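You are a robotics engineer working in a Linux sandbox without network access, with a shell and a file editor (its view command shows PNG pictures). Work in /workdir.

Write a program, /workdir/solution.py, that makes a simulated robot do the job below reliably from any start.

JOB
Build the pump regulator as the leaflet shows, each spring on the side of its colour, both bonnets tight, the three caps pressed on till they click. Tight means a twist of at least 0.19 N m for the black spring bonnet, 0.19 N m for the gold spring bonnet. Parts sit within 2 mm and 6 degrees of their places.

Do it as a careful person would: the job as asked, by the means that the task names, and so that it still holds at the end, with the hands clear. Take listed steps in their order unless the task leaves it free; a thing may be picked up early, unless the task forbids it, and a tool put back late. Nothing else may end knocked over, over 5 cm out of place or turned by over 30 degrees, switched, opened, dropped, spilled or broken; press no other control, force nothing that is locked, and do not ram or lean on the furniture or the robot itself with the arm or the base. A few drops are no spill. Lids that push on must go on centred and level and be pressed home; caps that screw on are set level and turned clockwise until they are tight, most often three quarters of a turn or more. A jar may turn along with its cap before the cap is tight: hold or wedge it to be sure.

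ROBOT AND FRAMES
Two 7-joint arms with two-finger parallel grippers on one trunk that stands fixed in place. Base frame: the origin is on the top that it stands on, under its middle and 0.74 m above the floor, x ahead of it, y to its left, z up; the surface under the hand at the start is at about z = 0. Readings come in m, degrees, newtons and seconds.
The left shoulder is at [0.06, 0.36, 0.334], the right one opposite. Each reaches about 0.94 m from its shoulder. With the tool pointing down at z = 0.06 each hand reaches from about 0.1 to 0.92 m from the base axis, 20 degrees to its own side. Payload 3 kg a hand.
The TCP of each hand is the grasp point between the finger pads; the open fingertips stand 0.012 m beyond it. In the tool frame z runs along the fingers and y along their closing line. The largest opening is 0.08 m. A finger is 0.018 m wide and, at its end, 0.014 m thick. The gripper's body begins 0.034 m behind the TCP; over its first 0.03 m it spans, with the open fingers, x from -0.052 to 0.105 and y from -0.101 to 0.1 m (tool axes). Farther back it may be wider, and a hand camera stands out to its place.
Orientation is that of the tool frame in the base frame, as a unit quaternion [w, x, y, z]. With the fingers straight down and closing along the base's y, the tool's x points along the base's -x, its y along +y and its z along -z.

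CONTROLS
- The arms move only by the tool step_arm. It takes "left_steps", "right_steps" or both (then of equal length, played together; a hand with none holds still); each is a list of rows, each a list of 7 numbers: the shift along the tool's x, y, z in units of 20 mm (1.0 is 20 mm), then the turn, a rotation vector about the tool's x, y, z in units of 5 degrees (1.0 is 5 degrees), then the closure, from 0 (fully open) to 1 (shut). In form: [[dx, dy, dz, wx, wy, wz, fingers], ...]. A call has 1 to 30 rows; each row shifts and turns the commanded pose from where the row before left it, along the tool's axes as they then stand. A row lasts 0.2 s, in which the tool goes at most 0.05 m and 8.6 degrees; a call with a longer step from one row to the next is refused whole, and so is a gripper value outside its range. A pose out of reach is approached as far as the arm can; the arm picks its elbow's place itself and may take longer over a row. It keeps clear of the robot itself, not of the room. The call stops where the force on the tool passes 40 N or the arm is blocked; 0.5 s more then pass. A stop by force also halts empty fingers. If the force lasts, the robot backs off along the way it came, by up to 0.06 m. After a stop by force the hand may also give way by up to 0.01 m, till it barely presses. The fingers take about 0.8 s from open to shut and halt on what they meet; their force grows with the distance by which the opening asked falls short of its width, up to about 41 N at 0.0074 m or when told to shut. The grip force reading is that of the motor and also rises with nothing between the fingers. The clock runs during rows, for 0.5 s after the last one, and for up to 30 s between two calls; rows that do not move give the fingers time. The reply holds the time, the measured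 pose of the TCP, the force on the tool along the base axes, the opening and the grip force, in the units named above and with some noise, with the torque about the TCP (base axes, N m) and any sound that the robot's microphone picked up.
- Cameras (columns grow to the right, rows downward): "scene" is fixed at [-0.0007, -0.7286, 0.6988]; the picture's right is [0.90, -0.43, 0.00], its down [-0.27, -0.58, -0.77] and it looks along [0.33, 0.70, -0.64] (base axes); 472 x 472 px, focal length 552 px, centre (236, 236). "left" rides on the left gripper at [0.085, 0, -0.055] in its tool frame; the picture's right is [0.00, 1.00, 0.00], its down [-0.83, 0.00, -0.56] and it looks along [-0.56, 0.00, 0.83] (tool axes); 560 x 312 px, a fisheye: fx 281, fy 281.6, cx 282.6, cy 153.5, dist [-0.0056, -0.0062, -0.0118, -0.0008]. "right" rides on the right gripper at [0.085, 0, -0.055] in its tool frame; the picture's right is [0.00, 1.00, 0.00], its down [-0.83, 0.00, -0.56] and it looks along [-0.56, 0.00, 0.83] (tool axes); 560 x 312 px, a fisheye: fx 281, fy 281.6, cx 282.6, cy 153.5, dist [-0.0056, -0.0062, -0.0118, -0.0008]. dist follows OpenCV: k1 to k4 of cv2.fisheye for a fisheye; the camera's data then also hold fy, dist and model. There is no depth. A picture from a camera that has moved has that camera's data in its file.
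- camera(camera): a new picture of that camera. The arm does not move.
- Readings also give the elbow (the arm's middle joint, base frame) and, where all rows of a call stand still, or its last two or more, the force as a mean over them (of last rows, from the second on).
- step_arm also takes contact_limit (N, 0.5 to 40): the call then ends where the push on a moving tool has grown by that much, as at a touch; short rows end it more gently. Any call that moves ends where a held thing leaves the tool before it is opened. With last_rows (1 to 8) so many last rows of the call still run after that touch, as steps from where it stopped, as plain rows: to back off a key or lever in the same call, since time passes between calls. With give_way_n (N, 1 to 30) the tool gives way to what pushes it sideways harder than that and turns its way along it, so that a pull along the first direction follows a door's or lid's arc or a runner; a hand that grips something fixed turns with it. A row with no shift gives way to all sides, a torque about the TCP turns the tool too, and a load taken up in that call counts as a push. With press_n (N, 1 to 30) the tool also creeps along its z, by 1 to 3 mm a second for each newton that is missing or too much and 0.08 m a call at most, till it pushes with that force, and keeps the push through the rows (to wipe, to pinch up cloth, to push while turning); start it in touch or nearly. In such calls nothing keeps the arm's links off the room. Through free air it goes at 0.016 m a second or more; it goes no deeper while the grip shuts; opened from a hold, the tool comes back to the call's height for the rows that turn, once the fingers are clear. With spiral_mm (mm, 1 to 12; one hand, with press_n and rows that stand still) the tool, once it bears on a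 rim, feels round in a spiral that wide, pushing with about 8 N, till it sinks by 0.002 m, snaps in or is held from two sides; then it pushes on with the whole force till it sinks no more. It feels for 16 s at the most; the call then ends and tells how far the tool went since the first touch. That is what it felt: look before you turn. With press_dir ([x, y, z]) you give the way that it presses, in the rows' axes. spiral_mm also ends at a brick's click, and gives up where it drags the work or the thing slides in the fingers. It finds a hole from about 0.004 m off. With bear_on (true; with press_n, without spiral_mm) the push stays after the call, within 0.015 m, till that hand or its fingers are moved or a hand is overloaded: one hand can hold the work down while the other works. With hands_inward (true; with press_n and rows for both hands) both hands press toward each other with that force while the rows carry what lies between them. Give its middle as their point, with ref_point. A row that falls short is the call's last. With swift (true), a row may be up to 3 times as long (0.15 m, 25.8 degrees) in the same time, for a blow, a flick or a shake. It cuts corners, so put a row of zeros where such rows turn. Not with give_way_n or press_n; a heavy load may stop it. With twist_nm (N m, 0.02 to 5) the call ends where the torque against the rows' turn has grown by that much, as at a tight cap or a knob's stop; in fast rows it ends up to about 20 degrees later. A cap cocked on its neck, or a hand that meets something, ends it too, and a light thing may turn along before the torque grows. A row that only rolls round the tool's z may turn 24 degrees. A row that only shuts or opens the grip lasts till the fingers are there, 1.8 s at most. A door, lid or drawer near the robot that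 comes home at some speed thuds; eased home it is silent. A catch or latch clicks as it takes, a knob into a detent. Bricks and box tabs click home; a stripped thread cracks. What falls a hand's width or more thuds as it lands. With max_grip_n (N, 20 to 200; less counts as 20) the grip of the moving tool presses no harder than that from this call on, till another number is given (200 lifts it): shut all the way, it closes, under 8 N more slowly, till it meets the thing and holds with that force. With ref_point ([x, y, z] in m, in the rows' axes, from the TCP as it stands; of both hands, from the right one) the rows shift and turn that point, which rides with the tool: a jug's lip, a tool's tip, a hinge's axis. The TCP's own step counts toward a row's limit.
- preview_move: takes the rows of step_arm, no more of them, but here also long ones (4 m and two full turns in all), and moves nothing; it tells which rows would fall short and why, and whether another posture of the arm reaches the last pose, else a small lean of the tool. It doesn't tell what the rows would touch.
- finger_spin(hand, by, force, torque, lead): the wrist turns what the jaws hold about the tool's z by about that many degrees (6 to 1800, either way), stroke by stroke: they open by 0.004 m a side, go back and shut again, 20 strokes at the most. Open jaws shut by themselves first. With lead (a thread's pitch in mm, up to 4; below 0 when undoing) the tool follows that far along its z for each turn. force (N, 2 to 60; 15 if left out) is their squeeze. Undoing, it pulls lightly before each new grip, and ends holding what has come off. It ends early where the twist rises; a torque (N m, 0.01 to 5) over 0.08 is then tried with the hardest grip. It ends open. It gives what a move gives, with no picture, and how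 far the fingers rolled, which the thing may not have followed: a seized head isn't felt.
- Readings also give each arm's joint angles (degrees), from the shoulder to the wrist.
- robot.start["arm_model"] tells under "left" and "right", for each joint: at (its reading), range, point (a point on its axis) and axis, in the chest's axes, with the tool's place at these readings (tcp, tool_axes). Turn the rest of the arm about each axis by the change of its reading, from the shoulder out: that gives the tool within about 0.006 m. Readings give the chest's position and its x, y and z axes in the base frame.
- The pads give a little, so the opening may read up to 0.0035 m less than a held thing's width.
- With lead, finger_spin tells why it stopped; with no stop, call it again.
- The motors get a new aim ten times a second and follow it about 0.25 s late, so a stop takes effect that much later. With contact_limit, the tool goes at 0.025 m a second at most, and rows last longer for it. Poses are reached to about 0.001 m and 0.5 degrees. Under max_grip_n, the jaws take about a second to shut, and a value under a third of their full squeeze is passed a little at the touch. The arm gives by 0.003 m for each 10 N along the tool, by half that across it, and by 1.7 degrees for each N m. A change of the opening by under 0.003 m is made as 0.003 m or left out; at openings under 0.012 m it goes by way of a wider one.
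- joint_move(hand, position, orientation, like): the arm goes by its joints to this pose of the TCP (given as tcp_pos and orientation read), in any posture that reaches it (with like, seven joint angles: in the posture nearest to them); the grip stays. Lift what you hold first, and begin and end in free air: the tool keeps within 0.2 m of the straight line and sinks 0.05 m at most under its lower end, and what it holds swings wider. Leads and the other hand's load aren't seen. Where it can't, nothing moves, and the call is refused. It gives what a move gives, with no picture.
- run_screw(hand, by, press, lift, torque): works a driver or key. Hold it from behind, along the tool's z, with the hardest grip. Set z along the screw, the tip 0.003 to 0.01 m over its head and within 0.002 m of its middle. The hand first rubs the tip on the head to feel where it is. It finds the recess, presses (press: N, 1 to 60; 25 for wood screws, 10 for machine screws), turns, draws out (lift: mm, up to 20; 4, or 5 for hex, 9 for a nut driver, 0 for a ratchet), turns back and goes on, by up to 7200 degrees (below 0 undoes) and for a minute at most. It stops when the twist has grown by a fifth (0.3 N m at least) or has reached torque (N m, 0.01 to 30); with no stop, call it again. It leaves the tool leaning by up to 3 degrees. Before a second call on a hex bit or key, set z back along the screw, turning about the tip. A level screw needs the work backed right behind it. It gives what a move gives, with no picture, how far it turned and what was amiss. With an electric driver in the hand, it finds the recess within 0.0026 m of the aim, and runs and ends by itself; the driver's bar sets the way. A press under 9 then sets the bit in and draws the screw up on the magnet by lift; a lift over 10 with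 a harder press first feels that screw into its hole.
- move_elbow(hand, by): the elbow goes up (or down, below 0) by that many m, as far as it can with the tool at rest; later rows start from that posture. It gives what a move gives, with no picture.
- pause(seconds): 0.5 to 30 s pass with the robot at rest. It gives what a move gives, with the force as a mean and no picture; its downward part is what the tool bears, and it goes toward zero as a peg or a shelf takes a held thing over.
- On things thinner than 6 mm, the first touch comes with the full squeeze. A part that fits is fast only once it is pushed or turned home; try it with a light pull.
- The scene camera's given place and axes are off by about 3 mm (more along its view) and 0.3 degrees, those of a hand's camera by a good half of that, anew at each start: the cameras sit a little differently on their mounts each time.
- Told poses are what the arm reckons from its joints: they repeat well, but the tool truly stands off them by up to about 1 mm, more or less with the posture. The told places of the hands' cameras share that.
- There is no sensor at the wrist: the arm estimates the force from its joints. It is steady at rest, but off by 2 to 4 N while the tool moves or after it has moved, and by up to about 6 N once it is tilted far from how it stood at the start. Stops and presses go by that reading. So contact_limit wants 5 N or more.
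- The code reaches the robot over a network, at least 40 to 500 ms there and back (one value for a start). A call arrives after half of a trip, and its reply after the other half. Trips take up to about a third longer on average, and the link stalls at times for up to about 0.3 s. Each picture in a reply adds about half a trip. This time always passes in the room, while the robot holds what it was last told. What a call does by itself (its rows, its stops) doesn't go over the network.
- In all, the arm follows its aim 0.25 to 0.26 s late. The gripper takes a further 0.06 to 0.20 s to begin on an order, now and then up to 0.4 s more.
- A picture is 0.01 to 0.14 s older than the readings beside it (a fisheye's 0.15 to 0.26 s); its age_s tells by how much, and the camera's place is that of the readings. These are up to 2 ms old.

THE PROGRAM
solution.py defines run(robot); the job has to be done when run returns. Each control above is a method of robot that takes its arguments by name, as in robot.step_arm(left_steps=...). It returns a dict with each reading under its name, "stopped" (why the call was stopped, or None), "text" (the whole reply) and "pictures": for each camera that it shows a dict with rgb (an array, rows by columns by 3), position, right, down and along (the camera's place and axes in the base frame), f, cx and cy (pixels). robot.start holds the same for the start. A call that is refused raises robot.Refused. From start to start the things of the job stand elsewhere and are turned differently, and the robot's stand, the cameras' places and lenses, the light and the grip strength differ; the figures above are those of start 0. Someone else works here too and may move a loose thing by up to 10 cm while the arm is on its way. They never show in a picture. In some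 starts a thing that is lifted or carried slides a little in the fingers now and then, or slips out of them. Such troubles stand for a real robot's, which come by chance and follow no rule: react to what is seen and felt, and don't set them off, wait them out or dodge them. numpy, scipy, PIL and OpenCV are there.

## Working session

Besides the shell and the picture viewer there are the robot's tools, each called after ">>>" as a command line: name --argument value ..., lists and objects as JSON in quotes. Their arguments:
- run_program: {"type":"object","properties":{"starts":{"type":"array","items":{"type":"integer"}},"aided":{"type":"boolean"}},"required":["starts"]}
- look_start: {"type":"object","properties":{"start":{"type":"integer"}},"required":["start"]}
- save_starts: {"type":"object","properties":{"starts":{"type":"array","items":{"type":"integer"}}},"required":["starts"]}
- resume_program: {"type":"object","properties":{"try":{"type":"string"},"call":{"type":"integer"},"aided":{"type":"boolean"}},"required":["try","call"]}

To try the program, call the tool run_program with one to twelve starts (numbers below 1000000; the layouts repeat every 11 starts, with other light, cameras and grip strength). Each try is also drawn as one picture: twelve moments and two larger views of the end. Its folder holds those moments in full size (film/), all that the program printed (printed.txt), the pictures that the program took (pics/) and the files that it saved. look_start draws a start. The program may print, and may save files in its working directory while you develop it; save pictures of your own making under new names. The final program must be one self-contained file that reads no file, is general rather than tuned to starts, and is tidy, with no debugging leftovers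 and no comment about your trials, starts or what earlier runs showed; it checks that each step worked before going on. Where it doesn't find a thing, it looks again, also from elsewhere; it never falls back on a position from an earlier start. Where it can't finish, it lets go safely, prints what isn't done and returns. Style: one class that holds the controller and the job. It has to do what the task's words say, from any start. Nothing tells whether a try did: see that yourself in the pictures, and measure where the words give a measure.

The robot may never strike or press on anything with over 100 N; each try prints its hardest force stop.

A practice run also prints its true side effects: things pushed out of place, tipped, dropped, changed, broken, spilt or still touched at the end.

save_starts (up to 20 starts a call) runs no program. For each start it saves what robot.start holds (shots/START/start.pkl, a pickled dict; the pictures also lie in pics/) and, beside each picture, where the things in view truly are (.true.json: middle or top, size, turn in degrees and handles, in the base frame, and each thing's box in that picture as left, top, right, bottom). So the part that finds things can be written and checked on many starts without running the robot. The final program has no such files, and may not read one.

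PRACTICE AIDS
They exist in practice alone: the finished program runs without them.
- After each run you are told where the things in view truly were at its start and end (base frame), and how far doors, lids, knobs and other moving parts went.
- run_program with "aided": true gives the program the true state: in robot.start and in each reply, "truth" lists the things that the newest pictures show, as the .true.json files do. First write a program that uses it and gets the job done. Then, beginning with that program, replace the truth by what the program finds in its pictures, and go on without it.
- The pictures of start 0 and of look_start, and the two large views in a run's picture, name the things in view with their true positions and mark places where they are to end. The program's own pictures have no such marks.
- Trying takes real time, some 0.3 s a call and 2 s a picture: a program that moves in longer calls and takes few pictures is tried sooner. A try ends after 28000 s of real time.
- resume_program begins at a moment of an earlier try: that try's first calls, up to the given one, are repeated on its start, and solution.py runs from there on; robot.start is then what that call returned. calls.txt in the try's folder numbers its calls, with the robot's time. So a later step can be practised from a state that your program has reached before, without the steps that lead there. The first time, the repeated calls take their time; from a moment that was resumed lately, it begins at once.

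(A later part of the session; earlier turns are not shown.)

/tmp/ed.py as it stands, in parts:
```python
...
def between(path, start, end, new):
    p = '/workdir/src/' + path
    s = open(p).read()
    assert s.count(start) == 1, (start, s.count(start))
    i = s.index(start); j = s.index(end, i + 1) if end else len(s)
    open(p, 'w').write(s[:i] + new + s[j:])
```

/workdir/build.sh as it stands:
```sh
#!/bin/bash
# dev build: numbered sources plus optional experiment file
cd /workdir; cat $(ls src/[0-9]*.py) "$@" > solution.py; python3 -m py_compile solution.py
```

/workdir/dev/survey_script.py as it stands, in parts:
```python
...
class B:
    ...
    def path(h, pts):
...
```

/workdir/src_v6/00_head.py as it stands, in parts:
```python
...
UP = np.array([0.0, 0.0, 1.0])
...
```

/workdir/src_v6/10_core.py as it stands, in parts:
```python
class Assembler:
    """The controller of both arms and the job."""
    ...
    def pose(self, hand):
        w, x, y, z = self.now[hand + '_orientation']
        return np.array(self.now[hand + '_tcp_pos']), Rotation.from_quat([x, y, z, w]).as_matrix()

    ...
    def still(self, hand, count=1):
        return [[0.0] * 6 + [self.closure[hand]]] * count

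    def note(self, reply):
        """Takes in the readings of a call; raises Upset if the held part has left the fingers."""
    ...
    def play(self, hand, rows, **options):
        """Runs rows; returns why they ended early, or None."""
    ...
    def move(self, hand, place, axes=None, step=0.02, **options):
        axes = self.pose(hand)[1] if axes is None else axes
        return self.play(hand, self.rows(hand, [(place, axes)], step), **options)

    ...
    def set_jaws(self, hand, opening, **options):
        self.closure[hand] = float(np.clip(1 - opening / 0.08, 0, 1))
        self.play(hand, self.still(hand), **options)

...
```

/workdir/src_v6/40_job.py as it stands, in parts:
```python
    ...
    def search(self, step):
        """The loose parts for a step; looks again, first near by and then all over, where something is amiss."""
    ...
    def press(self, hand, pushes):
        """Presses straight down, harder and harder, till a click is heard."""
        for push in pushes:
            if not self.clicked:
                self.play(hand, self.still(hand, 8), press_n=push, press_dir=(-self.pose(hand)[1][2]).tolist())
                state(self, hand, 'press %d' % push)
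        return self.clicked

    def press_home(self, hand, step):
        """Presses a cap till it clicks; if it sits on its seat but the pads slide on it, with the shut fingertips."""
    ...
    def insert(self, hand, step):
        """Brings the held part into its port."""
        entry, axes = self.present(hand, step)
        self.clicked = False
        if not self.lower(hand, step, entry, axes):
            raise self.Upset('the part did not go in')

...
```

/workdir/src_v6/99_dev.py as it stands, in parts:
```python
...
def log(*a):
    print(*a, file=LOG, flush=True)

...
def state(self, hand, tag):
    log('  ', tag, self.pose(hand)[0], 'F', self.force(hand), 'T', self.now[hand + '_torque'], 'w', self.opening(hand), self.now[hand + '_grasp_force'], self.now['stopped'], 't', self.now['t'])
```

```bash
cd /workdir && python3 dev/sum.py 052
```

```text
## 052_start128 L7 end 1258.4 cal [0.75, 0.77] press ['23', '23'] spin [1398, 1396] pecks {}
   low {'sits guide': 0.34}
    spring guide -1 : slid -2.0
    red tamper cap 1 : CLINGS
    green tamper cap -1 : CLINGS
## 052_start138 L6 end 1352.1 cal [0.76, 0.75] press ['23', '16'] spin [1496, 1396] pecks {}
   low {'sits seat': 0.44, 'sits guide': 0.42, 'sits bonnet': 0.46}
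    spring seat 1 : something has been moved, LR
    gold spring bonnet -1 : set-0.1, set0.4
## 052_start139 L7 end 1457.1 cal [0.74, 0.76] press ['16', '23', '23'] spin [1399, 1396] pecks {'spring guide -1': 3}
   low {'confirm': 0.49}
    jet cap 0 : set-0.0, FORCE spiral 59, FORCE press 46
    spring guide 1 : something has been moved, LR
## 052_start140 L8 end 1258.9 cal [0.77, 0.78] press ['16', '16', '16'] spin [1396, 1396] pecks {}
   low {'sits guide': 0.34, 'sits bonnet': 0.49}
    gold spring bonnet -1 : set-0.2, lies a little otherwise, set-0.2
## 052_start141 L9 end 1128.6 cal [0.76, 0.77] press ['23', '16', '16'] spin [1397, 1403] pecks {}
   low {'sits guide': 0.37, 'sits bonnet': 0.49}
    jet cap 0 : CLINGS, FORCE CLINGS 40
## 052_start142 L10 end 1261.7 cal [0.76, 0.74] press ['16', '16', '16'] spin [1395, 1395] pecks {}
   low {'sits guide': 0.38}
    damping jet 0 : LOST, has slipped out, LR, set-0.6, set-1.7
    jet cap 0 : slid -2.4
    spring guide 1 : FORCE peck 40
    black spring bonnet 1 : set-0.4, set0.6
## 052_start143 L0 end 1412.0 cal [0.75, 0.77] press ['23', '23'] spin [1396, 1395] pecks {}
   low {'sits guide': 0.35}
    jet cap 0 : something has been moved, LR
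    gold spring bonnet -1 : set-0.1, lies a little otherwise, set0.5
## 052_start144 L1 end 1394.5 cal [0.76, 0.77] press ['16', '16'] spin [1396, 1395] pecks {}
   low {'sits guide': 0.32}
    gold spring bonnet -1 : set-0.4, set-0.1
## 052_start145 L2 end 1427.7 cal [0.75, 0.77] press ['16', '23', '23'] spin [1393, 1391] pecks {}
   low {'sits guide': 0.43}
    jet cap 0 : the arm falls short, the arm falls short, set-0.0
    flow spool -1 : set-0.0, something has been moved, LR
    spring guide 1 : FORCE peck 40
## 052_start146 L3 end 1489.9 cal [0.73, 0.76] press ['16', '23', '23'] spin [1395, 1622] pecks {}
   low {'sits guide': 0.37, 'sits bonnet': 0.44}
    jet cap 0 : LOST, has slipped out, LR, set-0.3, lies a little otherwise, set-1.7
    gold spring bonnet -1 : set0.0, lies a little otherwise, set0.7
## 052_start147 L4 end 2287.4 cal [0.76, 0.77] press ['16', '16', '23'] spin [1394, 1390] pecks {}
   low {'sits guide': 0.37, 'shows guide': 0.2, 'sits bonnet': 0.48}
    jet cap 0 : something has been moved, LR, set-0.1, something has been moved, LR, set1.3
    spring seat -1 : LOST, has slipped out, LR, set0.8, LOST, has slipped out, LR, set-2.4, set1.3, set0.9, LOST, has slipped out, LR
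    spring guide -1 : set-0.0, LOST, has slipped out, LR, SURVEY, lies a little otherwise, lies a little otherwise, set-0.8, lies a little otherwise, set1.3
## 052_start148 L5 end 1437.3 cal [0.75, 0.77] press ['23', '16', '23'] spin [1396, 1396] pecks {}
   low {'sits guide': 0.42, 'sits bonnet': 0.49}
    jet cap 0 : CLINGS, FORCE CLINGS 40
    spring guide 1 : LOST, has slipped out, LR
    gold spring bonnet -1 : something has been moved, LR, set0.5
```

```bash
cd /workdir && grep -B7 -A8 "limit at 59" runs/052_start139/log.txt | cut -c1-420; echo -----; for s in 142 145; do grep -B5 -A5 "peck.*limit at 40" runs/052_start$s/log.txt | cut -c1-330; echo ---; done
```

```text
chosen after 0
travel left [0.3192 0.1294 0.1207] [-0. -0.  0.] top 0.127 miss 0.0011 None [-3.6, -9.3, 50.2, 165.1, 20.3, 22.0, 27.1]
   elbow [-3.5, -9.3, 50.1, 165.2, 20.3, 22.0, 27.0] 358.8
  [pic 35 present t=360.2]
   sits jet cap 0.75 [-0.  -0.6  0.1] w 0.0168 0.0168
         truth jet cap upright [0.3207 0.1292 0.107 ] err [ 0.7  0.2 -0. ] tilt 1 age 0
   peck (0, 0) sunk 2.1 of 3.0 [0.3191 0.1292 0.0906] F [ 0.9 -0.4  1.5] T [0.36, 0.25, -0.08] w 0.0168 30.9 stopped in row 5 (left hand): the force on the tool changed by as much as was asked; the commanded pose now lies on the row's line, as far along as the tool got t 364.5
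   spiral sunk 10.5 [0.3206 0.1304 0.0822] F [1.2 0.  1.1] T [0.39, 0.36, 0.15] w 0.0168 30.9 stopped in row 2 (left hand): the force on the tool passed its limit at 59 N (the readings are from after the stop); the commanded pose is now the measured one t 370.7
    ['the left tool went since the first touch: [0.0007, 0.001, -0.0077]', 'stops so far: 1, the hardest at 59 N', 'stopped in row 2 (left hand): the force on the tool passed its limit at 59 N (the readings are from after the stop); the commanded pose is now the measured one']
   seated [ 1.5  1.2 -3.5]
   heard snap
   press 16 [0.3206 0.1301 0.0823] F [-1.1  1.1  1.2] T [0.32, 0.18, 0.09] w 0.0168 30.8 stopped in row 6 (left hand): the force on the tool passed its limit at 46 N (the readings are from after the stop); the commanded pose is now the measured one t 372.7
===== pressure spool 1 376.8
travel left [0.44 0.44 0.36] [-0.  0.  0.] top 0.36 miss 0.0018 None [-24.6, -30.1, 11.5, 143.5, 6.2, 66.3, -17.0]
swing left [-78.5, -13.7, -0.7, 126.7, 0.0, 67.1, -34.4] None 383.7
swing right [-11.7, -29.3, -0.3, 143.6, -0.2, 66.0, -11.8] None 387.4
  try 0.0 right [ 0.2088 -0.0164  0.052 ] [230   0   0] 0.028
-----
travel right [0.3207 0.1283 0.176 ] [-0. -0.  0.] top 0.176 miss 0.0007 None [37.0, 14.8, 25.0, 126.1, -9.4, 40.7, 68.6]
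  [pic 69 present t=717.1]
   sits spring guide 0.44 [-0.  -0.4  0. ] w 0.0198 0.0198
         truth spring guide upright [0.3198 0.1286 0.1617] err [-0.2  0.6 -0.3] tilt 1 age 0
   shows red regulator spring 0.91 [np.float64(0.93)]
   peck (0, 0) sunk 12.2 of 6.5 [0.3206 0.1288 0.1358] F [ 0.8 -0.3  0.5] T [0.27, 0.13, -0.18] w 0.0198 21.9 stopped in row 10 (right hand): the force on the tool passed its limit at 40 N (the readings are from after the stop); the commanded pose is now the measured one t 722.5
  [pic 70 finish t=727.0]
   shows spring guide 0.63 [np.float64(0.82)]
===== spring guide -1 727.0
  try 3.0 right [0.3802 0.0924 0.025 ] [0 0 0] 0.037000000000000005
chosen after 0
---
travel right [0.3192 0.1789 0.1759] [-0.  0.  0.] top 0.176 miss 0.0014 None [42.4, 21.5, 22.6, 116.3, -11.4, 44.0, 71.9]
  [pic 72 present t=781.1]
   sits spring guide 0.45 [ 0.   0.3 -0. ] w 0.0197 0.0197
         truth spring guide upright [0.3208 0.1794 0.1609] err [-0.2  0.4 -0.1] tilt 1 age 0
   shows red regulator spring 0.91 [np.float64(0.97)]
   peck (0, 0) sunk 10.1 of 6.5 [0.3207 0.1795 0.1378] F [1.2 0.4 1.5] T [0.16, 0.29, -0.08] w 0.0197 40.4 stopped in row 10 (right hand): the force on the tool passed its limit at 40 N (the readings are from after the stop); the commanded pose is now the measured one t 785.8
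  [pic 73 finish t=791.0]
   shows spring guide 0.64 [np.float64(0.81)]
===== spring guide -1 791.0
  try 4.8 right [0.3817 0.1959 0.0264] [180  10   0] 0.037000000000000005
chosen after 2
---
```

```bash
cd /workdir && for s in 128 138 143 144; do echo "## $s"; grep -B1 -A3 -E "heard" runs/052_start$s/log.txt | grep -E "heard|peck|press|spiral|seated" | cut -c1-200; done
```

```text
## 128
   peck (0, 0) sunk 3.0 of 3.0 [0.3195 0.1295 0.0899] F [-0.1 -0.3  0.7] T [-0.06, 0.05, -0.03] w 0.0168 31.6 stopped in row 6 (left hand): the force on the tool changed by as much as was asked; the c
   heard snap
   spiral sunk 8.9 [0.3195 0.1301 0.084 ] F [ 0.5 -0.9  1.2] T [0.11, -0.03, -0.13] w 0.0168 31.8 stopped in row 2 (left hand): it sank and bears again, or is held from two sides; the commanded pose i
    ['the left tool went since the first touch: [-0.0001, 0.0007, -0.0061]', 'heard: snap', 'stopped in row 2 (left hand): it sank and bears again, or is held from two sides; the commanded pose is now
   seated [ 0.   0.5 -1.9]
===== pressure spool 1 319.6
   press 16 [0.3199 0.1786 0.1565] F [-5.2 -8.  15.7] T [0.25, 0.01, 0.09] w 0.0202 32.4 None t 1189.0
   heard snap
   press 23 [0.3199 0.1784 0.1554] F [ -5.2 -10.5  22.3] T [0.12, 0.17, 0.09] w 0.0202 32.1 None t 1191.2
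   press 16 [0.3214 0.0823 0.1569] F [-3.4 -4.8 17.6] T [0.05, 0.15, 0.05] w 0.0237 32.5 None t 1236.7
   heard snap
   press 23 [0.3213 0.0821 0.1555] F [-6.1 -7.2 23.1] T [0.03, 0.05, 0.06] w 0.0237 31.9 None t 1239.0
## 138
   peck (0, 0) sunk 2.5 of 3.0 [0.3202 0.1306 0.0898] F [ 1.7 -0.1  0.4] T [-0.1, 0.18, -0.01] w 0.0167 39.9 stopped in row 5 (left hand): the force on the tool changed by as much as was asked; the co
   heard snap
   spiral sunk 8.8 [0.3196 0.1303 0.0835] F [ 2.2 -0.2  1.1] T [-0.1, 0.21, -0.04] w 0.0167 39.9 stopped in row 2 (left hand): it sank and bears again, or is held from two sides; the commanded pose is
    ['the left tool went since the first touch: [-0.0007, -0.0005, -0.0062]', 'heard: snap', 'stopped in row 2 (left hand): it sank and bears again, or is held from two sides; the commanded pose is no
   seated [-0.6  0.2 -1.8]
===== pressure spool 1 300.1
   press 16 [0.3214 0.1783 0.1578] F [-0.1 -2.4 16. ] T [-0.3, 0.14, 0.06] w 0.0199 39.6 None t 1268.9
   heard snap
   press 23 [0.3217 0.1779 0.1566] F [-2.4 -7.5 23.1] T [-0.34, 0.23, -0.03] w 0.0199 40.5 None t 1271.1
   seated [-0.8  0.6 -0.5]
   heard snap
   press 16 [0.3201 0.0817 0.1557] F [-3.6 -7.9 17.4] T [0.09, 0.08, 0.17] w 0.0235 40.4 None t 1337.1
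## 143
   peck (0, 0) sunk 2.6 of 3.0 [ 0.3202 -0.0694  0.09  ] F [-0.3 -0.7  0.7] T [0.07, -0.04, 0.04] w 0.0168 34.0 stopped in row 6 (right hand): the force on the tool changed by as much as was asked; th
   heard snap
   spiral sunk 8.8 [ 0.3209 -0.0698  0.0838] F [0.8 0.3 1.2] T [0.0, 0.13, -0.01] w 0.0165 34.2 stopped in row 2 (right hand): it sank and bears again, or is held from two sides; the commanded pose is
    ['the right tool went since the first touch: [0.0005, -0.0005, -0.006]', 'heard: snap', 'stopped in row 2 (right hand): it sank and bears again, or is held from two sides; the commanded pose is no
   seated [ 1.  -0.2 -1.8]
===== pressure spool 1 367.5
   press 16 [ 0.3207 -0.0216  0.1571] F [-4.6 -5.6 14.7] T [-0.02, -0.11, 0.05] w 0.0201 34.4 None t 1328.7
   heard snap
   press 23 [ 0.3207 -0.0217  0.156 ] F [-7.2 -9.8 22.8] T [0.0, -0.04, 0.02] w 0.0201 34.2 None t 1331.0
   press 16 [ 0.3219 -0.118   0.1584] F [-2.5  6.8 15.6] T [0.01, 0.29, 0.24] w 0.0234 33.8 None t 1392.1
   heard snap
   press 23 [ 0.3219 -0.1177  0.1574] F [-4.5  9.1 22.3] T [0.14, 0.32, 0.16] w 0.0234 33.9 None t 1394.5
## 144
   peck (0, 0) sunk 2.8 of 3.0 [ 0.321  -0.0703  0.0892] F [-0.3  1.  -0.7] T [-0.11, -0.17, 0.09] w 0.0168 23.1 stopped in row 6 (right hand): the force on the tool changed by as much as was asked; t
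   heard snap
   spiral sunk 8.8 [ 0.3204 -0.0699  0.0832] F [ 0.7  0.7 -0.6] T [-0.09, -0.26, -0.14] w 0.0168 23.0 stopped in row 2 (right hand): it sank and bears again, or is held from two sides; the commanded p
    ['the right tool went since the first touch: [-0.0005, -0.0001, -0.0009]', 'heard: snap', 'stopped in row 2 (right hand): it sank and bears again, or is held from two sides; the commanded pose is 
   seated [-0.4  0.2 -1.8]
===== pressure spool 1 317.9
   seated [-0.2  0.2 -0.9]
   heard snap
   press 16 [ 0.3211 -0.0218  0.1548] F [-4.2 -5.1 15.5] T [-0.12, 0.05, 0.03] w 0.0204 23.3 None t 1319.7
   seated [-0.1 -0.4 -0.8]
   heard snap
   press 16 [ 0.316  -0.1178  0.1558] F [-2.1  1.6 15.4] T [-0.07, -0.07, -0.03] w 0.0238 23.2 None t 1375.8
```

```bash
cd /workdir && python3 - <<'E'
import glob,re
rows=[]
for d in sorted(glob.glob('runs/0[2-9]*')):
    try: L=open(d+'/log.txt').read().split('\n')
    except: continue
    step=''
    for l in L:
        if l.startswith('====='): step=' '.join(l.split()[1:-1])
        m=re.search(r'limit at (\d+)',l)
        if m and not l.strip().startswith('['): rows.append((int(m.group(1)),d[5:],step,l.split()[0], re.search(r' w (\S+ \S+)',l).group(1) if ' w ' in l else ''))
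rows.sort(reverse=True)
print(len(rows))
for r in rows: print(r)
E
ls runs/052_start139; sed -n 1,5p runs/052_start139/calls.txt
```

```text
55
(75, '030_start52', 'gold spring bonnet -1', 'spin', '0.0383 30.0')
(67, '039_start91', 'gold spring bonnet -1', 'travel', '')
(67, '028_start49', 'spring guide -1', 'swing', '')
(63, '039_start91', 'gold spring bonnet -1', 'travel', '')
(61, '030_start57', 'gold spring bonnet -1', 'travel', '')
(60, '030_start54', 'gold spring bonnet -1', 'spin', '0.0381 35.4')
(59, '052_start139', 'jet cap 0', 'spiral', '0.0168 30.9')
(59, '039_start91', 'gold spring bonnet -1', 'travel', '')
(58, '050_start125', 'damping jet 0', 'spiral', '0.0109 29.7')
(57, '030_start54', 'gold spring bonnet -1', 'spin', '0.0381 36.1')
(54, '050_start125', 'jet cap 0', 'peck', '0.0169 29.7')
(54, '034_start67', 'black spring bonnet 1', 'spin', '0.0504 1.6')
(53, '030_start54', 'gold spring bonnet -1', 'spin', '0.0381 35.5')
(50, '039_start91', 'gold spring bonnet -1', 'travel', '')
(50, '030_start57', 'gold spring bonnet -1', 'travel', '')
(50, '030_start54', 'gold spring bonnet -1', 'spin', '0.0381 36.3')
(50, '027_start51', 'pressure spool 1', 'spiral', '0.0108 44.3')
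(49, '039_start91', 'gold spring bonnet -1', 'travel', '')
(49, '039_start91', 'gold spring bonnet -1', 'travel', '')
(49, '039_start91', 'gold spring bonnet -1', 'travel', '')
(48, '039_start91', 'gold spring bonnet -1', 'travel', '')
(48, '030_start54', 'gold spring bonnet -1', 'spin', '0.0381 36.7')
(48, '030_start54', 'gold spring bonnet -1', 'spin', '0.0381 35.7')
(47, '039_start91', 'gold spring bonnet -1', 'travel', '')
(46, '052_start139', 'jet cap 0', 'press', '0.0168 30.8')
(46, '044_start93', 'pressure spool 1', 'spiral', '0.0108 29.6')
(46, '030_start57', 'gold spring bonnet -1', 'travel', '')
(46, '028_start49', 'spring guide 1', 'peck', '0.0198 39.0')
(45, '034_start67', 'red regulator spring 1', 'peck', '0.019 29.7')
(43, '044_start96', 'gold spring bonnet -1', 'spin', '0.0382 21.3')
(42, '039_start86', 'flow spool -1', 'spiral', '0.0142 21.1')
(40, '052_start148', 'jet cap 0', 'CLINGS', '0.0307 0.0')
(40, '052_start145', 'spring guide 1', 'peck', '0.0197 40.4')
(40, '052_start142', 'spring guide 1', 'peck', '0.0198 21.9')
(40, '052_start141', 'jet cap 0', 'CLINGS', '0.0304 0.2')
(40, '051_start136', 'jet cap 0', 'CLINGS', '0.0308 0.1')
(40, '051_start129', 'jet cap 0', 'CLINGS', '0.0311 0.1')
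(40, '050_start125', 'jet cap 0', 'spiral', '0.0168 29.7')
(40, '050_start125', 'damping jet 0', 'spiral', '0.0109 29.9')
(40, '050_start125', 'damping jet 0', 'spiral', '0.0108 30.5')
(40, '050_start125', 'damping jet 0', 'spiral', '0.0108 30.2')
(40, '050_start125', 'damping jet 0', 'spiral', '0.0108 30.2')
(40, '050_start125', 'damping jet 0', 'spiral', '0.0108 29.9')
(40, '050_start121', 'gold spring bonnet -1', 'peck', '0.0389 33.6')
(40, '045_start103', 'jet cap 0', 'press', '0.0 0.0')
(40, '044_start102', 'gold spring bonnet -1', 'peck', '0.0383 42.5')
(40, '039_start81', 'damping jet 0', 'spiral', '0.0118 38.1')
(40, '038_start78', 'gold spring bonnet -1', 'peck', '0.0382 38.7')
(40, '038_start66', 'black spring bonnet 1', 'spin', '0.0343 19.3')
(40, '033_start55', 'pressure spool 1', 'spiral', '0.0109 23.9')
(40, '033_start55', 'flow spool -1', 'spiral', '0.0139 24.0')
(40, '028_start49', 'pressure spool 1', 'spiral', '0.0109 39.1')
(40, '028_start48', 'red tamper cap 1', 'shut', '0.0201 38.1')
(40, '028_start48', 'black spring bonnet 1', 'peck', '0.0347 37.8')
(40, '020_start38', "('pressure spool', 1, 78, 47, 35)", 'spiral', '0.011 31.0')
calls.txt
film
film.png
log.txt
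pics
printed.txt
s001_views_from.pkl
s002_views_from.pkl
s003_views_from.pkl
s004_views_from.pkl
s005_views_from.pkl
s006_views_from.pkl
s007_views_from.pkl
s008_views_from.pkl
s009_views_from.pkl
s010_views_from.pkl
s011_views_from.pkl
s012_views_from.pkl
s013_views_from.pkl
s014_views_from.pkl
s015_views_from.pkl
s016_views_from.pkl
s017_views_from.pkl
s018_views_from.pkl
s019_views_from.pkl
s020_views_from.pkl
s021_views_from.pkl
s022_views_from.pkl
s023_views_from.pkl
s024_views_from.pkl
s025_view_from_above.pkl
s026_pick.pkl
s027_view_from_above.pkl
s028_pick.pkl
s029_present.pkl
s030_finish.pkl
s031_view_from_above.pkl
s032_pick.pkl
s033_view_from_above.pkl
s034_pick.pkl
s035_present.pkl
s036_view_from_above.pkl
s037_pick.pkl
s038_present.pkl
s039_finish.pkl
s040_view_from_above.pkl
s041_pick.pkl
s042_present.pkl
s043_finish.pkl
s044_view_from_above.pkl
s045_pick.pkl
s046_view_from_above.pkl
s047_pick.pkl
s048_present.pkl
s049_finish.pkl
s050_view_from_above.pkl
s051_pick.pkl
s052_view_from_above.pkl
s053_pick.pkl
s054_present.pkl
s055_finish.pkl
s056_view_from_above.pkl
s057_pick.pkl
s058_present.pkl
s059_finish.pkl
s060_view_from_above.pkl
s061_pick.pkl
s062_view_from_above.pkl
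s063_pick.pkl
s064_present.pkl
s065_finish.pkl
s066_view_from_above.pkl
s067_look_round.pkl
s068_look_round.pkl
s069_look_round.pkl
s070_view_from_above.pkl
s071_pick.pkl
s072_present.pkl
s073_finish.pkl
s074_view_from_above.pkl
s075_pick.pkl
s076_present.pkl
s077_finish.pkl
s078_view_from_above.pkl
s079_pick.pkl
s080_view_from_above.pkl
s081_pick.pkl
s082_present.pkl
s083_view_from_above.pkl
s084_pick.pkl
s085_view_from_above.pkl
s086_pick.pkl
s087_present.pkl
s088_view_from_above.pkl
s089_pick.pkl
s090_present.pkl
s091_view_from_above.pkl
s092_pick.pkl
s093_present.pkl
s094_views_from.pkl
solution.py
1 2.0 s step_arm
2 5.2 s joint_move
3 8.4 s step_arm
4 11.6 s joint_move
5 14.6 s joint_move
```

```bash
cd /workdir && for r in 052_start148 052_start141 051_start136 051_start129 052_start128; do echo "## $r"; grep -B9 -A3 -m2 "CLINGS" runs/$r/log.txt | grep -E "peck|spiral|seated|heard|press|CLINGS|=====" | cut -c1-230; done
```

```text
## 052_start148
   peck (0, 0) sunk 7.8 of 3.0 [0.3207 0.0306 0.084 ] F [ 0.1 -2.6  1. ] T [0.23, -0.14, -0.01] w 0.0166 22.3 stopped in row 9 (right hand): the force on the tool changed by as much as was asked; the commanded pose now lies on the
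   seated [ 0.4  0.4 -0.8]
   press 16 [0.3209 0.0307 0.0836] F [-0.3 -6.6 15.7] T [0.13, -0.16, -0.02] w 0.0166 22.2 None t 278.9
   heard snap
   press 23 [0.3209 0.0302 0.0825] F [-1.7 -9.3 23.6] T [0.11, -0.03, 0.1] w 0.0166 22.0 None t 281.2
   CLINGS [0.3203 0.0302 0.0797] F [ 0.8 -2.   1. ] T [0.19, -0.04, -0.07] w 0.0307 0.0 stopped in row 2 (right hand): the force on the tool passed its limit at 40 N (the readings are from after the stop); the commanded pose is no
===== pressure spool 1 288.6
## 052_start141
   peck (0, 0) sunk 7.7 of 3.0 [ 0.3195 -0.0704  0.085 ] F [ 0.8  0.  -1.9] T [0.12, 0.09, 0.02] w 0.0165 37.0 stopped in row 8 (left hand): the force on the tool changed by as much as was asked; the commanded pose now lies on the
   seated [-0.  -0.3 -0.7]
   press 16 [ 0.32   -0.0708  0.0841] F [-2.9  6.6 15.5] T [0.22, 0.15, 0.06] w 0.0165 37.0 None t 226.8
   heard snap
   press 23 [ 0.3196 -0.0703  0.0827] F [-4.4  9.2 22.8] T [0.33, 0.1, 0.06] w 0.0165 36.7 None t 229.0
   CLINGS [ 0.3196 -0.0698  0.0792] F [ 1.   0.  -2.4] T [0.14, 0.07, 0.02] w 0.0304 0.2 stopped in row 2 (left hand): the force on the tool passed its limit at 40 N (the readings are from after the stop); the commanded pose is no
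===== pressure spool 1 235.2
## 051_start136
   peck (0, 0) sunk 8.0 of 3.0 [0.3196 0.1307 0.085 ] F [-0.4 -1.   0.6] T [0.03, 0.03, 0.02] w 0.0166 34.1 stopped in row 9 (left hand): the force on the tool changed by as much as was asked; the commanded pose now lies on the ro
   seated [-0.3  0.2 -1. ]
   press 16 [0.3203 0.1302 0.0837] F [-3.6 -0.5 15.4] T [0.05, -0.06, 0.05] w 0.0167 34.2 None t 249.2
   heard snap
   press 23 [0.3199 0.1305 0.0822] F [-5.9  1.  22.8] T [0.08, -0.01, 0.14] w 0.0168 34.0 None t 251.4
   CLINGS [0.3195 0.1305 0.0793] F [ 0.2 -1.1  1.2] T [0.08, 0.03, -0.02] w 0.0308 0.1 stopped in row 2 (left hand): the force on the tool passed its limit at 40 N (the readings are from after the stop); the commanded pose is now 
===== pressure spool 1 257.8
## 051_start129
   peck (0, 0) sunk 1.3 of 3.0 [0.3209 0.0291 0.091 ] F [-0.3  0.9  1.6] T [0.05, 0.04, 0.11] w 0.017 23.6 stopped in row 5 (left hand): the force on the tool changed by as much as was asked; the commanded pose now lies on the row
   spiral sunk 7.7 [0.3193 0.0299 0.0846] F [-0.7 -0.5  1.7] T [0.13, 0.04, 0.0] w 0.017 23.0 stopped in row 2 (left hand): it sank and bears again, or is held from two sides; the commanded pose is now the measured one t 277.8
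   seated [-1.   0.7 -0.7]
   press 16 [0.3193 0.0296 0.0842] F [-4.3  3.5 15.4] T [0.19, 0.06, 0.01] w 0.017 23.9 None t 280.0
   heard snap
   press 23 [0.3192 0.0298 0.0821] F [-6.2  6.4 23.7] T [0.25, 0.0, 0.06] w 0.017 23.3 None t 282.3
   CLINGS [0.3187 0.0307 0.0795] F [ 1.  -0.6  1.6] T [0.21, 0.11, 0.06] w 0.0311 0.1 stopped in row 3 (left hand): the force on the tool passed its limit at 40 N (the readings are from after the stop); the commanded pose is now t
===== pressure spool 1 289.1
   peck (0, 0) sunk 10.5 of 6.5 [0.3198 0.0773 0.1565] F [-0.3  2.2  2.1] T [-0.19, 0.05, -0.17] w 0.0204 23.1 stopped in row 10 (right hand): the force on the tool changed by as much as was asked; the commanded pose now lies on t
   seated [ 0.7  0.4 -0.5]
   press 16 [0.3206 0.0782 0.1542] F [-1.1  0.3 15.7] T [-0.06, 0.0, -0.07] w 0.02 23.5 None t 1542.8
   heard snap
   press 23 [0.3204 0.0779 0.1533] F [-3.  -3.7 24.4] T [-0.21, 0.13, -0.05] w 0.02 22.6 None t 1545.0
   CLINGS [0.3198 0.0772 0.1506] F [-0.3  2.5  0.8] T [-0.14, 0.06, -0.25] w 0.0344 0.4 stopped in row 2 (right hand): the force on the tool changed by as much as was asked; the commanded pose now lies on the row's line, as far al
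===== green tamper cap -1 1551.8
## 052_start128
   peck (0, 0) sunk 1.8 of 6.5 [0.3192 0.1784 0.1656] F [ 0.3 -0.5  2.1] T [0.01, 0.12, 0.11] w 0.0202 31.9 stopped in row 6 (right hand): the force on the tool changed by as much as was asked; the commanded pose now lies on the r
   spiral sunk 10.7 [0.3195 0.1785 0.1567] F [-2.  -1.2  0.8] T [0.3, -0.03, 0.09] w 0.0202 32.0 stopped in row 2 (right hand): it sank and bears again, or is held from two sides; the commanded pose is now the measured one t 1186.
   seated [ 0.6  0.3 -0.7]
   press 16 [0.3199 0.1786 0.1565] F [-5.2 -8.  15.7] T [0.25, 0.01, 0.09] w 0.0202 32.4 None t 1189.0
   heard snap
   press 23 [0.3199 0.1784 0.1554] F [ -5.2 -10.5  22.3] T [0.12, 0.17, 0.09] w 0.0202 32.1 None t 1191.2
   CLINGS [0.3199 0.1781 0.1506] F [-1.4 -1.7  2.9] T [0.27, -0.03, 0.09] w 0.0343 0.3 stopped in row 3 (right hand): the force on the tool changed by as much as was asked; the commanded pose now lies on the row's line, as far alo
===== green tamper cap -1 1198.3
   peck (0, 0) sunk 2.4 of 6.5 [0.3206 0.0821 0.1651] F [ 0.5 -1.1  0.1] T [0.06, 0.07, 0.09] w 0.0237 32.3 stopped in row 6 (right hand): the force on the tool changed by as much as was asked; the commanded pose now lies on the r
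   spiral sunk 10.4 [0.3213 0.0817 0.1571] F [ 0.2  0.  -0.2] T [0.08, 0.07, 0.05] w 0.0237 32.3 stopped in row 2 (right hand): it sank and bears again, or is held from two sides; the commanded pose is now the measured one t 1234.
   seated [ 1.8 -0.3 -0.4]
   press 16 [0.3214 0.0823 0.1569] F [-3.4 -4.8 17.6] T [0.05, 0.15, 0.05] w 0.0237 32.5 None t 1236.7
   heard snap
   press 23 [0.3213 0.0821 0.1555] F [-6.1 -7.2 23.1] T [0.03, 0.05, 0.06] w 0.0237 31.9 None t 1239.0
   CLINGS [0.3212 0.0817 0.1508] F [-2.8  0.7  2.2] T [-0.04, -0.12, -0.03] w 0.0378 0.4 stopped in row 3 (right hand): the force on the tool changed by as much as was asked; the commanded pose now lies on the row's line, as far a
```

```bash
cd /workdir && grep -n -E " 2(7[5-9]|8[0-9])\.[0-9] s" runs/052_start148/calls.txt; cat src/exp10.py; cat src/exp9.py; sed -n 1,30p src/exp11.py
```

```text
159:159 276.5 s step_arm
160:160 278.9 s step_arm
161:161 281.2 s step_arm
162:162 282.8 s step_arm
163:163 284.0 s step_arm
164:164 284.9 s step_arm
165:165 285.9 s step_arm
166:166 287.3 s step_arm
167:167 288.6 s step_arm
168:168 289.2 s preview_move


def run(robot):
    a = Assembler(robot)
    a.body = dict(centre=np.array([0.32, -0.07, 0.0]), yaw=0.0)
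    for h in SIDE: a.cameras[h]['body'] = a.body
    a.things = [a.fitted(s) for s in STEPS[:12]]
    a.run()


def run(robot):
    a = Assembler(robot)
    a.active = 'right'
    a.body = dict(centre=np.array([0.32, 0.13, 0]), yaw=0.0)
    a.closure['right'] = 1.0
    a.let_go('right', 0.048, a.fitted(STEPS[10]), 0.035)
    state(a, 'right', 'end')
    print(open('log.txt').read()[-1500:])


def run(robot):
    """Lays parts down, takes each once by a pad-edge corner grasp, and has the job's own code raise it again."""
    import traceback
    a = Assembler(robot)
    a.clear_arms(); a.survey()
    dice = np.random.default_rng(int(abs(robot.start['left_tcp_pos'][0]) * 1e4))
    for kind in ['red tamper cap', 'spring seat', 'spring guide', 'green regulator spring', 'jet cap', 'damping jet', 'green tamper cap']:
        log('=====', kind, a.now['t'])
        step = next(s for s in STEPS if s.kind == kind)
        twins = [t for t in a.things if t['kind'] == kind][1:]
        search = a.search
        a.search = lambda step: [t for t in search(step) if not any(np.linalg.norm(t['foot'] - h['foot']) < 0.005 for h in twins)] or search(step)
        def take(choice):
            for _ in range(6):
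                try:
                    thing = a.search(step)[0]
                    grasp = a.choose([o for o in a.grasp_options(thing) if choice(thing, o)] or a.grasp_options(thing), a.relief(thing), a.either_hand())
                    a.pick(thing, grasp)
                    return grasp[0]
                except a.Upset as e:
                    log('UPSET', e)
                    if a.held: a.set_down(a.active)
        try:
            hand = take(lambda t, o: o[2][1] == -50)
            def lay(hand):
                ups = a.frame(0.0, TILTS)[:, 2]
                heights = -(np.vstack(a.hulls(a.held)) @ ups.T).min(0)
                possible = heights + (a.hand_points(a.opening(hand)) @ ups.T).min(0) > 0.0012
```

```bash
cd /workdir && cat > src/exp12.py <<'E'


def run(robot):
    a = Assembler(robot)
    h = a.active = 'right'
    a.closure[h] = 1.0
    state(a, h, 'start')
    a.note(robot.pause(seconds=1.0)); state(a, h, 'pause')
    a.set_jaws(h, 0.031); state(a, h, 'open')
    a.note(robot.pause(seconds=1.0)); state(a, h, 'pause')
    at, tool = a.pose(h)
    for k in range(3):
        a.move(h, a.pose(h)[0] + 0.003 * UP, tool, 0.004); state(a, h, 'up')
    print(open('log.txt').read()[-2500:])
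E
./build.sh src/exp12.py
```

```text
(no output)
```

>>> resume_program --try "052_start148" --call 161 --aided true

```text
start 148: the program ran to its end; ended at 290 s after 6 calls; force stops 1, the hardest at 40 N; side effects: none; picture: runs/053_start148/film.png
truly, at the start (base frame, m): pressure spool middle [0.098, -0.094, 0.033], turned -92.0 degrees; spring seat middle [0.212, 0.038, 0.008], turned 122.0 degrees; red regulator spring middle [0.208, 0.094, 0.018], turned -122.0 degrees; spring guide middle [0.246, -0.24, 0.011], turned -9.0 degrees; flow spool middle [0.434, 0.412, 0.027], turned -11.0 degrees; spring seat middle [0.02, -0.116, 0.008], turned -58.0 degrees; green regulator spring middle [0.052, 0.199, 0.018], turned 143.0 degrees; spring guide middle [0.129, 0.032, 0.011], turned 46.0 degrees; damping jet middle [0.068, 0.116, 0.009], turned 5.0 degrees; black spring bonnet middle [0.446, -0.382, 0.017], turned 49.0 degrees; red tamper cap middle [0.377, 0.358, 0.009], turned -30.0 degrees; gold spring bonnet middle [0.363, 0.21, 0.019], turned -112.0 degrees; green tamper cap middle [0.319, -0.093, 0.009], turned -54.0 degrees; jet cap middle [0.389, 0.004, 0.012], turned -16.0 degrees; regulator leaflet middle [0.568, 0.018, 0.133], turned -89.0 degrees
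truly, at the end (base frame, m): pressure spool middle [0.098, -0.094, 0.033], turned -92.0 degrees; spring seat middle [0.212, 0.038, 0.008], turned 122.0 degrees; red regulator spring middle [0.208, 0.094, 0.018], turned -122.0 degrees; flow spool middle [0.434, 0.412, 0.027], turned -11.0 degrees; spring seat middle [0.02, -0.116, 0.008], turned -58.0 degrees; green regulator spring middle [0.052, 0.199, 0.018], turned 143.0 degrees; spring guide middle [0.129, 0.032, 0.011], turned 46.0 degrees; black spring bonnet middle [0.446, -0.382, 0.017], turned 49.0 degrees; red tamper cap middle [0.377, 0.358, 0.009], turned -30.0 degrees; gold spring bonnet middle [0.363, 0.21, 0.019], turned -112.0 degrees; green tamper cap middle [0.319, -0.093, 0.009], turned -54.0 degrees; jet cap middle [0.32, 0.03, 0.071], turned -5.0 degrees; regulator leaflet middle [0.568, 0.018, 0.133], turned -89.0 degrees; right spool carrier middle [0.23, 0.27, 0.009], turned -90.0 degrees; left spool carrier middle [0.096, -0.144, 0.009], turned -92.0 degrees
   start [0.3209 0.0304 0.0826] F [-1.7 -9.3 23.6] T [0.11, -0.03, 0.1] w 0.0166 22.2 None t 281.2
   pause [0.3209 0.0304 0.0825] F [ -2.3 -10.1  25.1] T [0.1, -0.05, 0.08] w 0.0166 21.7 None t 283.0
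   open [0.3209 0.0303 0.0825] F [ 0.3 -2.6  1.2] T [0.22, -0.07, 0.06] w 0.0307 0.0 None t 284.6
   pause [0.3209 0.0303 0.0826] F [ 0.3 -2.5  1.2] T [0.23, -0.08, 0.05] w 0.0307 0.0 None t 286.4
   up [0.3203 0.0297 0.0797] F [ 0.4 -2.3 -0.6] T [0.15, -0.06, -0.03] w 0.0307 0.1 stopped in row 1 (right hand): the force on the tool passed its limit at 40 N (the readings are from after the stop); the commanded pose is now the measured one t 287.5
   up [0.3205 0.03   0.0827] F [ 1.2 -2.1 -1.7] T [0.18, 0.05, -0.05] w 0.0307 0.0 None t 288.4
   up [0.3205 0.03   0.0851] F [ 0.4 -1.5 -1.7] T [0.05, -0.05, -0.35] w 0.0307 0.0 None t 289.4
```

```bash
cd /workdir && cat > src/exp12.py <<'E'


def run(robot):
    a = Assembler(robot)
    h = a.active = 'right'
    a.closure[h] = 1.0
    state(a, h, 'start')
    a.play(h, a.still(h, 6), press_n=4, press_dir=(-a.pose(h)[1][2]).tolist()); state(a, h, 'ease')
    a.note(robot.pause(seconds=1.0)); state(a, h, 'pause')
    a.set_jaws(h, 0.031); state(a, h, 'open')
    at, tool = a.pose(h)
    for k in range(3):
        a.move(h, a.pose(h)[0] + 0.001 * UP, tool, 0.004); state(a, h, 'up')
    print(open('log.txt').read()[-2500:])
E
./build.sh src/exp12.py
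```

```text
(no output)
```

>>> resume_program --try "052_start148" --call 161 --aided true

```text
start 148: the program ran to its end; ended at 289 s after 6 calls; force stops 0; side effects: none; picture: runs/054_start148/film.png
truly, at the start (base frame, m): pressure spool middle [0.098, -0.094, 0.033], turned -92.0 degrees; spring seat middle [0.212, 0.038, 0.008], turned 122.0 degrees; red regulator spring middle [0.208, 0.094, 0.018], turned -122.0 degrees; spring guide middle [0.246, -0.24, 0.011], turned -9.0 degrees; flow spool middle [0.434, 0.412, 0.027], turned -11.0 degrees; spring seat middle [0.02, -0.116, 0.008], turned -58.0 degrees; green regulator spring middle [0.052, 0.199, 0.018], turned 143.0 degrees; spring guide middle [0.129, 0.032, 0.011], turned 46.0 degrees; damping jet middle [0.068, 0.116, 0.009], turned 5.0 degrees; black spring bonnet middle [0.446, -0.382, 0.017], turned 49.0 degrees; red tamper cap middle [0.377, 0.358, 0.009], turned -30.0 degrees; gold spring bonnet middle [0.363, 0.21, 0.019], turned -112.0 degrees; green tamper cap middle [0.319, -0.093, 0.009], turned -54.0 degrees; jet cap middle [0.389, 0.004, 0.012], turned -16.0 degrees; regulator leaflet middle [0.568, 0.018, 0.133], turned -89.0 degrees
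truly, at the end (base frame, m): pressure spool middle [0.098, -0.094, 0.033], turned -92.0 degrees; spring seat middle [0.212, 0.038, 0.008], turned 122.0 degrees; red regulator spring middle [0.208, 0.094, 0.018], turned -122.0 degrees; flow spool middle [0.434, 0.412, 0.027], turned -11.0 degrees; spring seat middle [0.02, -0.116, 0.008], turned -58.0 degrees; green regulator spring middle [0.052, 0.199, 0.018], turned 143.0 degrees; spring guide middle [0.129, 0.032, 0.011], turned 46.0 degrees; black spring bonnet middle [0.446, -0.382, 0.017], turned 49.0 degrees; red tamper cap middle [0.377, 0.358, 0.009], turned -30.0 degrees; gold spring bonnet middle [0.363, 0.21, 0.019], turned -112.0 degrees; green tamper cap middle [0.319, -0.093, 0.009], turned -54.0 degrees; jet cap middle [0.32, 0.03, 0.071], turned -5.0 degrees; regulator leaflet middle [0.568, 0.018, 0.133], turned -89.0 degrees; right spool carrier middle [0.23, 0.27, 0.009], turned -90.0 degrees; left spool carrier middle [0.096, -0.144, 0.009], turned -92.0 degrees
   start [0.3209 0.0304 0.0826] F [-1.7 -9.3 23.6] T [0.11, -0.03, 0.1] w 0.0166 22.2 None t 281.2
   ease [0.3209 0.0304 0.0826] F [ 2.9 -2.6  3.8] T [0.2, -0.13, 0.1] w 0.0166 21.7 None t 283.2
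   pause [0.3209 0.0304 0.0826] F [ 2.9 -2.7  3.7] T [0.2, -0.14, 0.09] w 0.0166 21.9 None t 285.0
   open [0.3201 0.0303 0.0812] F [ 0.6 -2.9  1.6] T [0.16, -0.06, 0.22] w 0.0307 0.0 None t 286.1
   up [0.3201 0.0303 0.0825] F [ 0.7 -2.8  1.7] T [0.08, -0.13, -0.03] w 0.0307 0.0 None t 287.1
   up [0.3201 0.0306 0.0833] F [ 0.  -2.6  1.2] T [0.1, -0.24, -0.1] w 0.0307 0.1 None t 288.1
   up [0.32   0.03   0.0844] F [ 0.2 -2.7 -0.3] T [0.11, -0.2, -0.11] w 0.0307 0.1 None t 289.1
```

```bash
cd /workdir && cat > /tmp/e4.py <<'E'
import sys; sys.path.insert(0,'/tmp')
from ed import *
between('40_job.py', "    def press(self, hand, pushes):", "    def press_home(self", '''    def press(self, hand, pushes):
        """Presses straight down, harder and harder, till a click is heard, and then eases off."""
        down = (-self.pose(hand)[1][2]).tolist()
        for push in pushes:
            if not self.clicked:
                self.play(hand, self.still(hand, 8), press_n=push, press_dir=down)
                state(self, hand, 'press %d' % push)
        self.play(hand, self.still(hand, 6), press_n=3, press_dir=down)
        state(self, hand, 'eased')
        return self.clicked

''')
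E
python3 /tmp/e4.py && ./build.sh && rm -rf src_v6 && cp -r src src_v6
```

```text
(no output)
```

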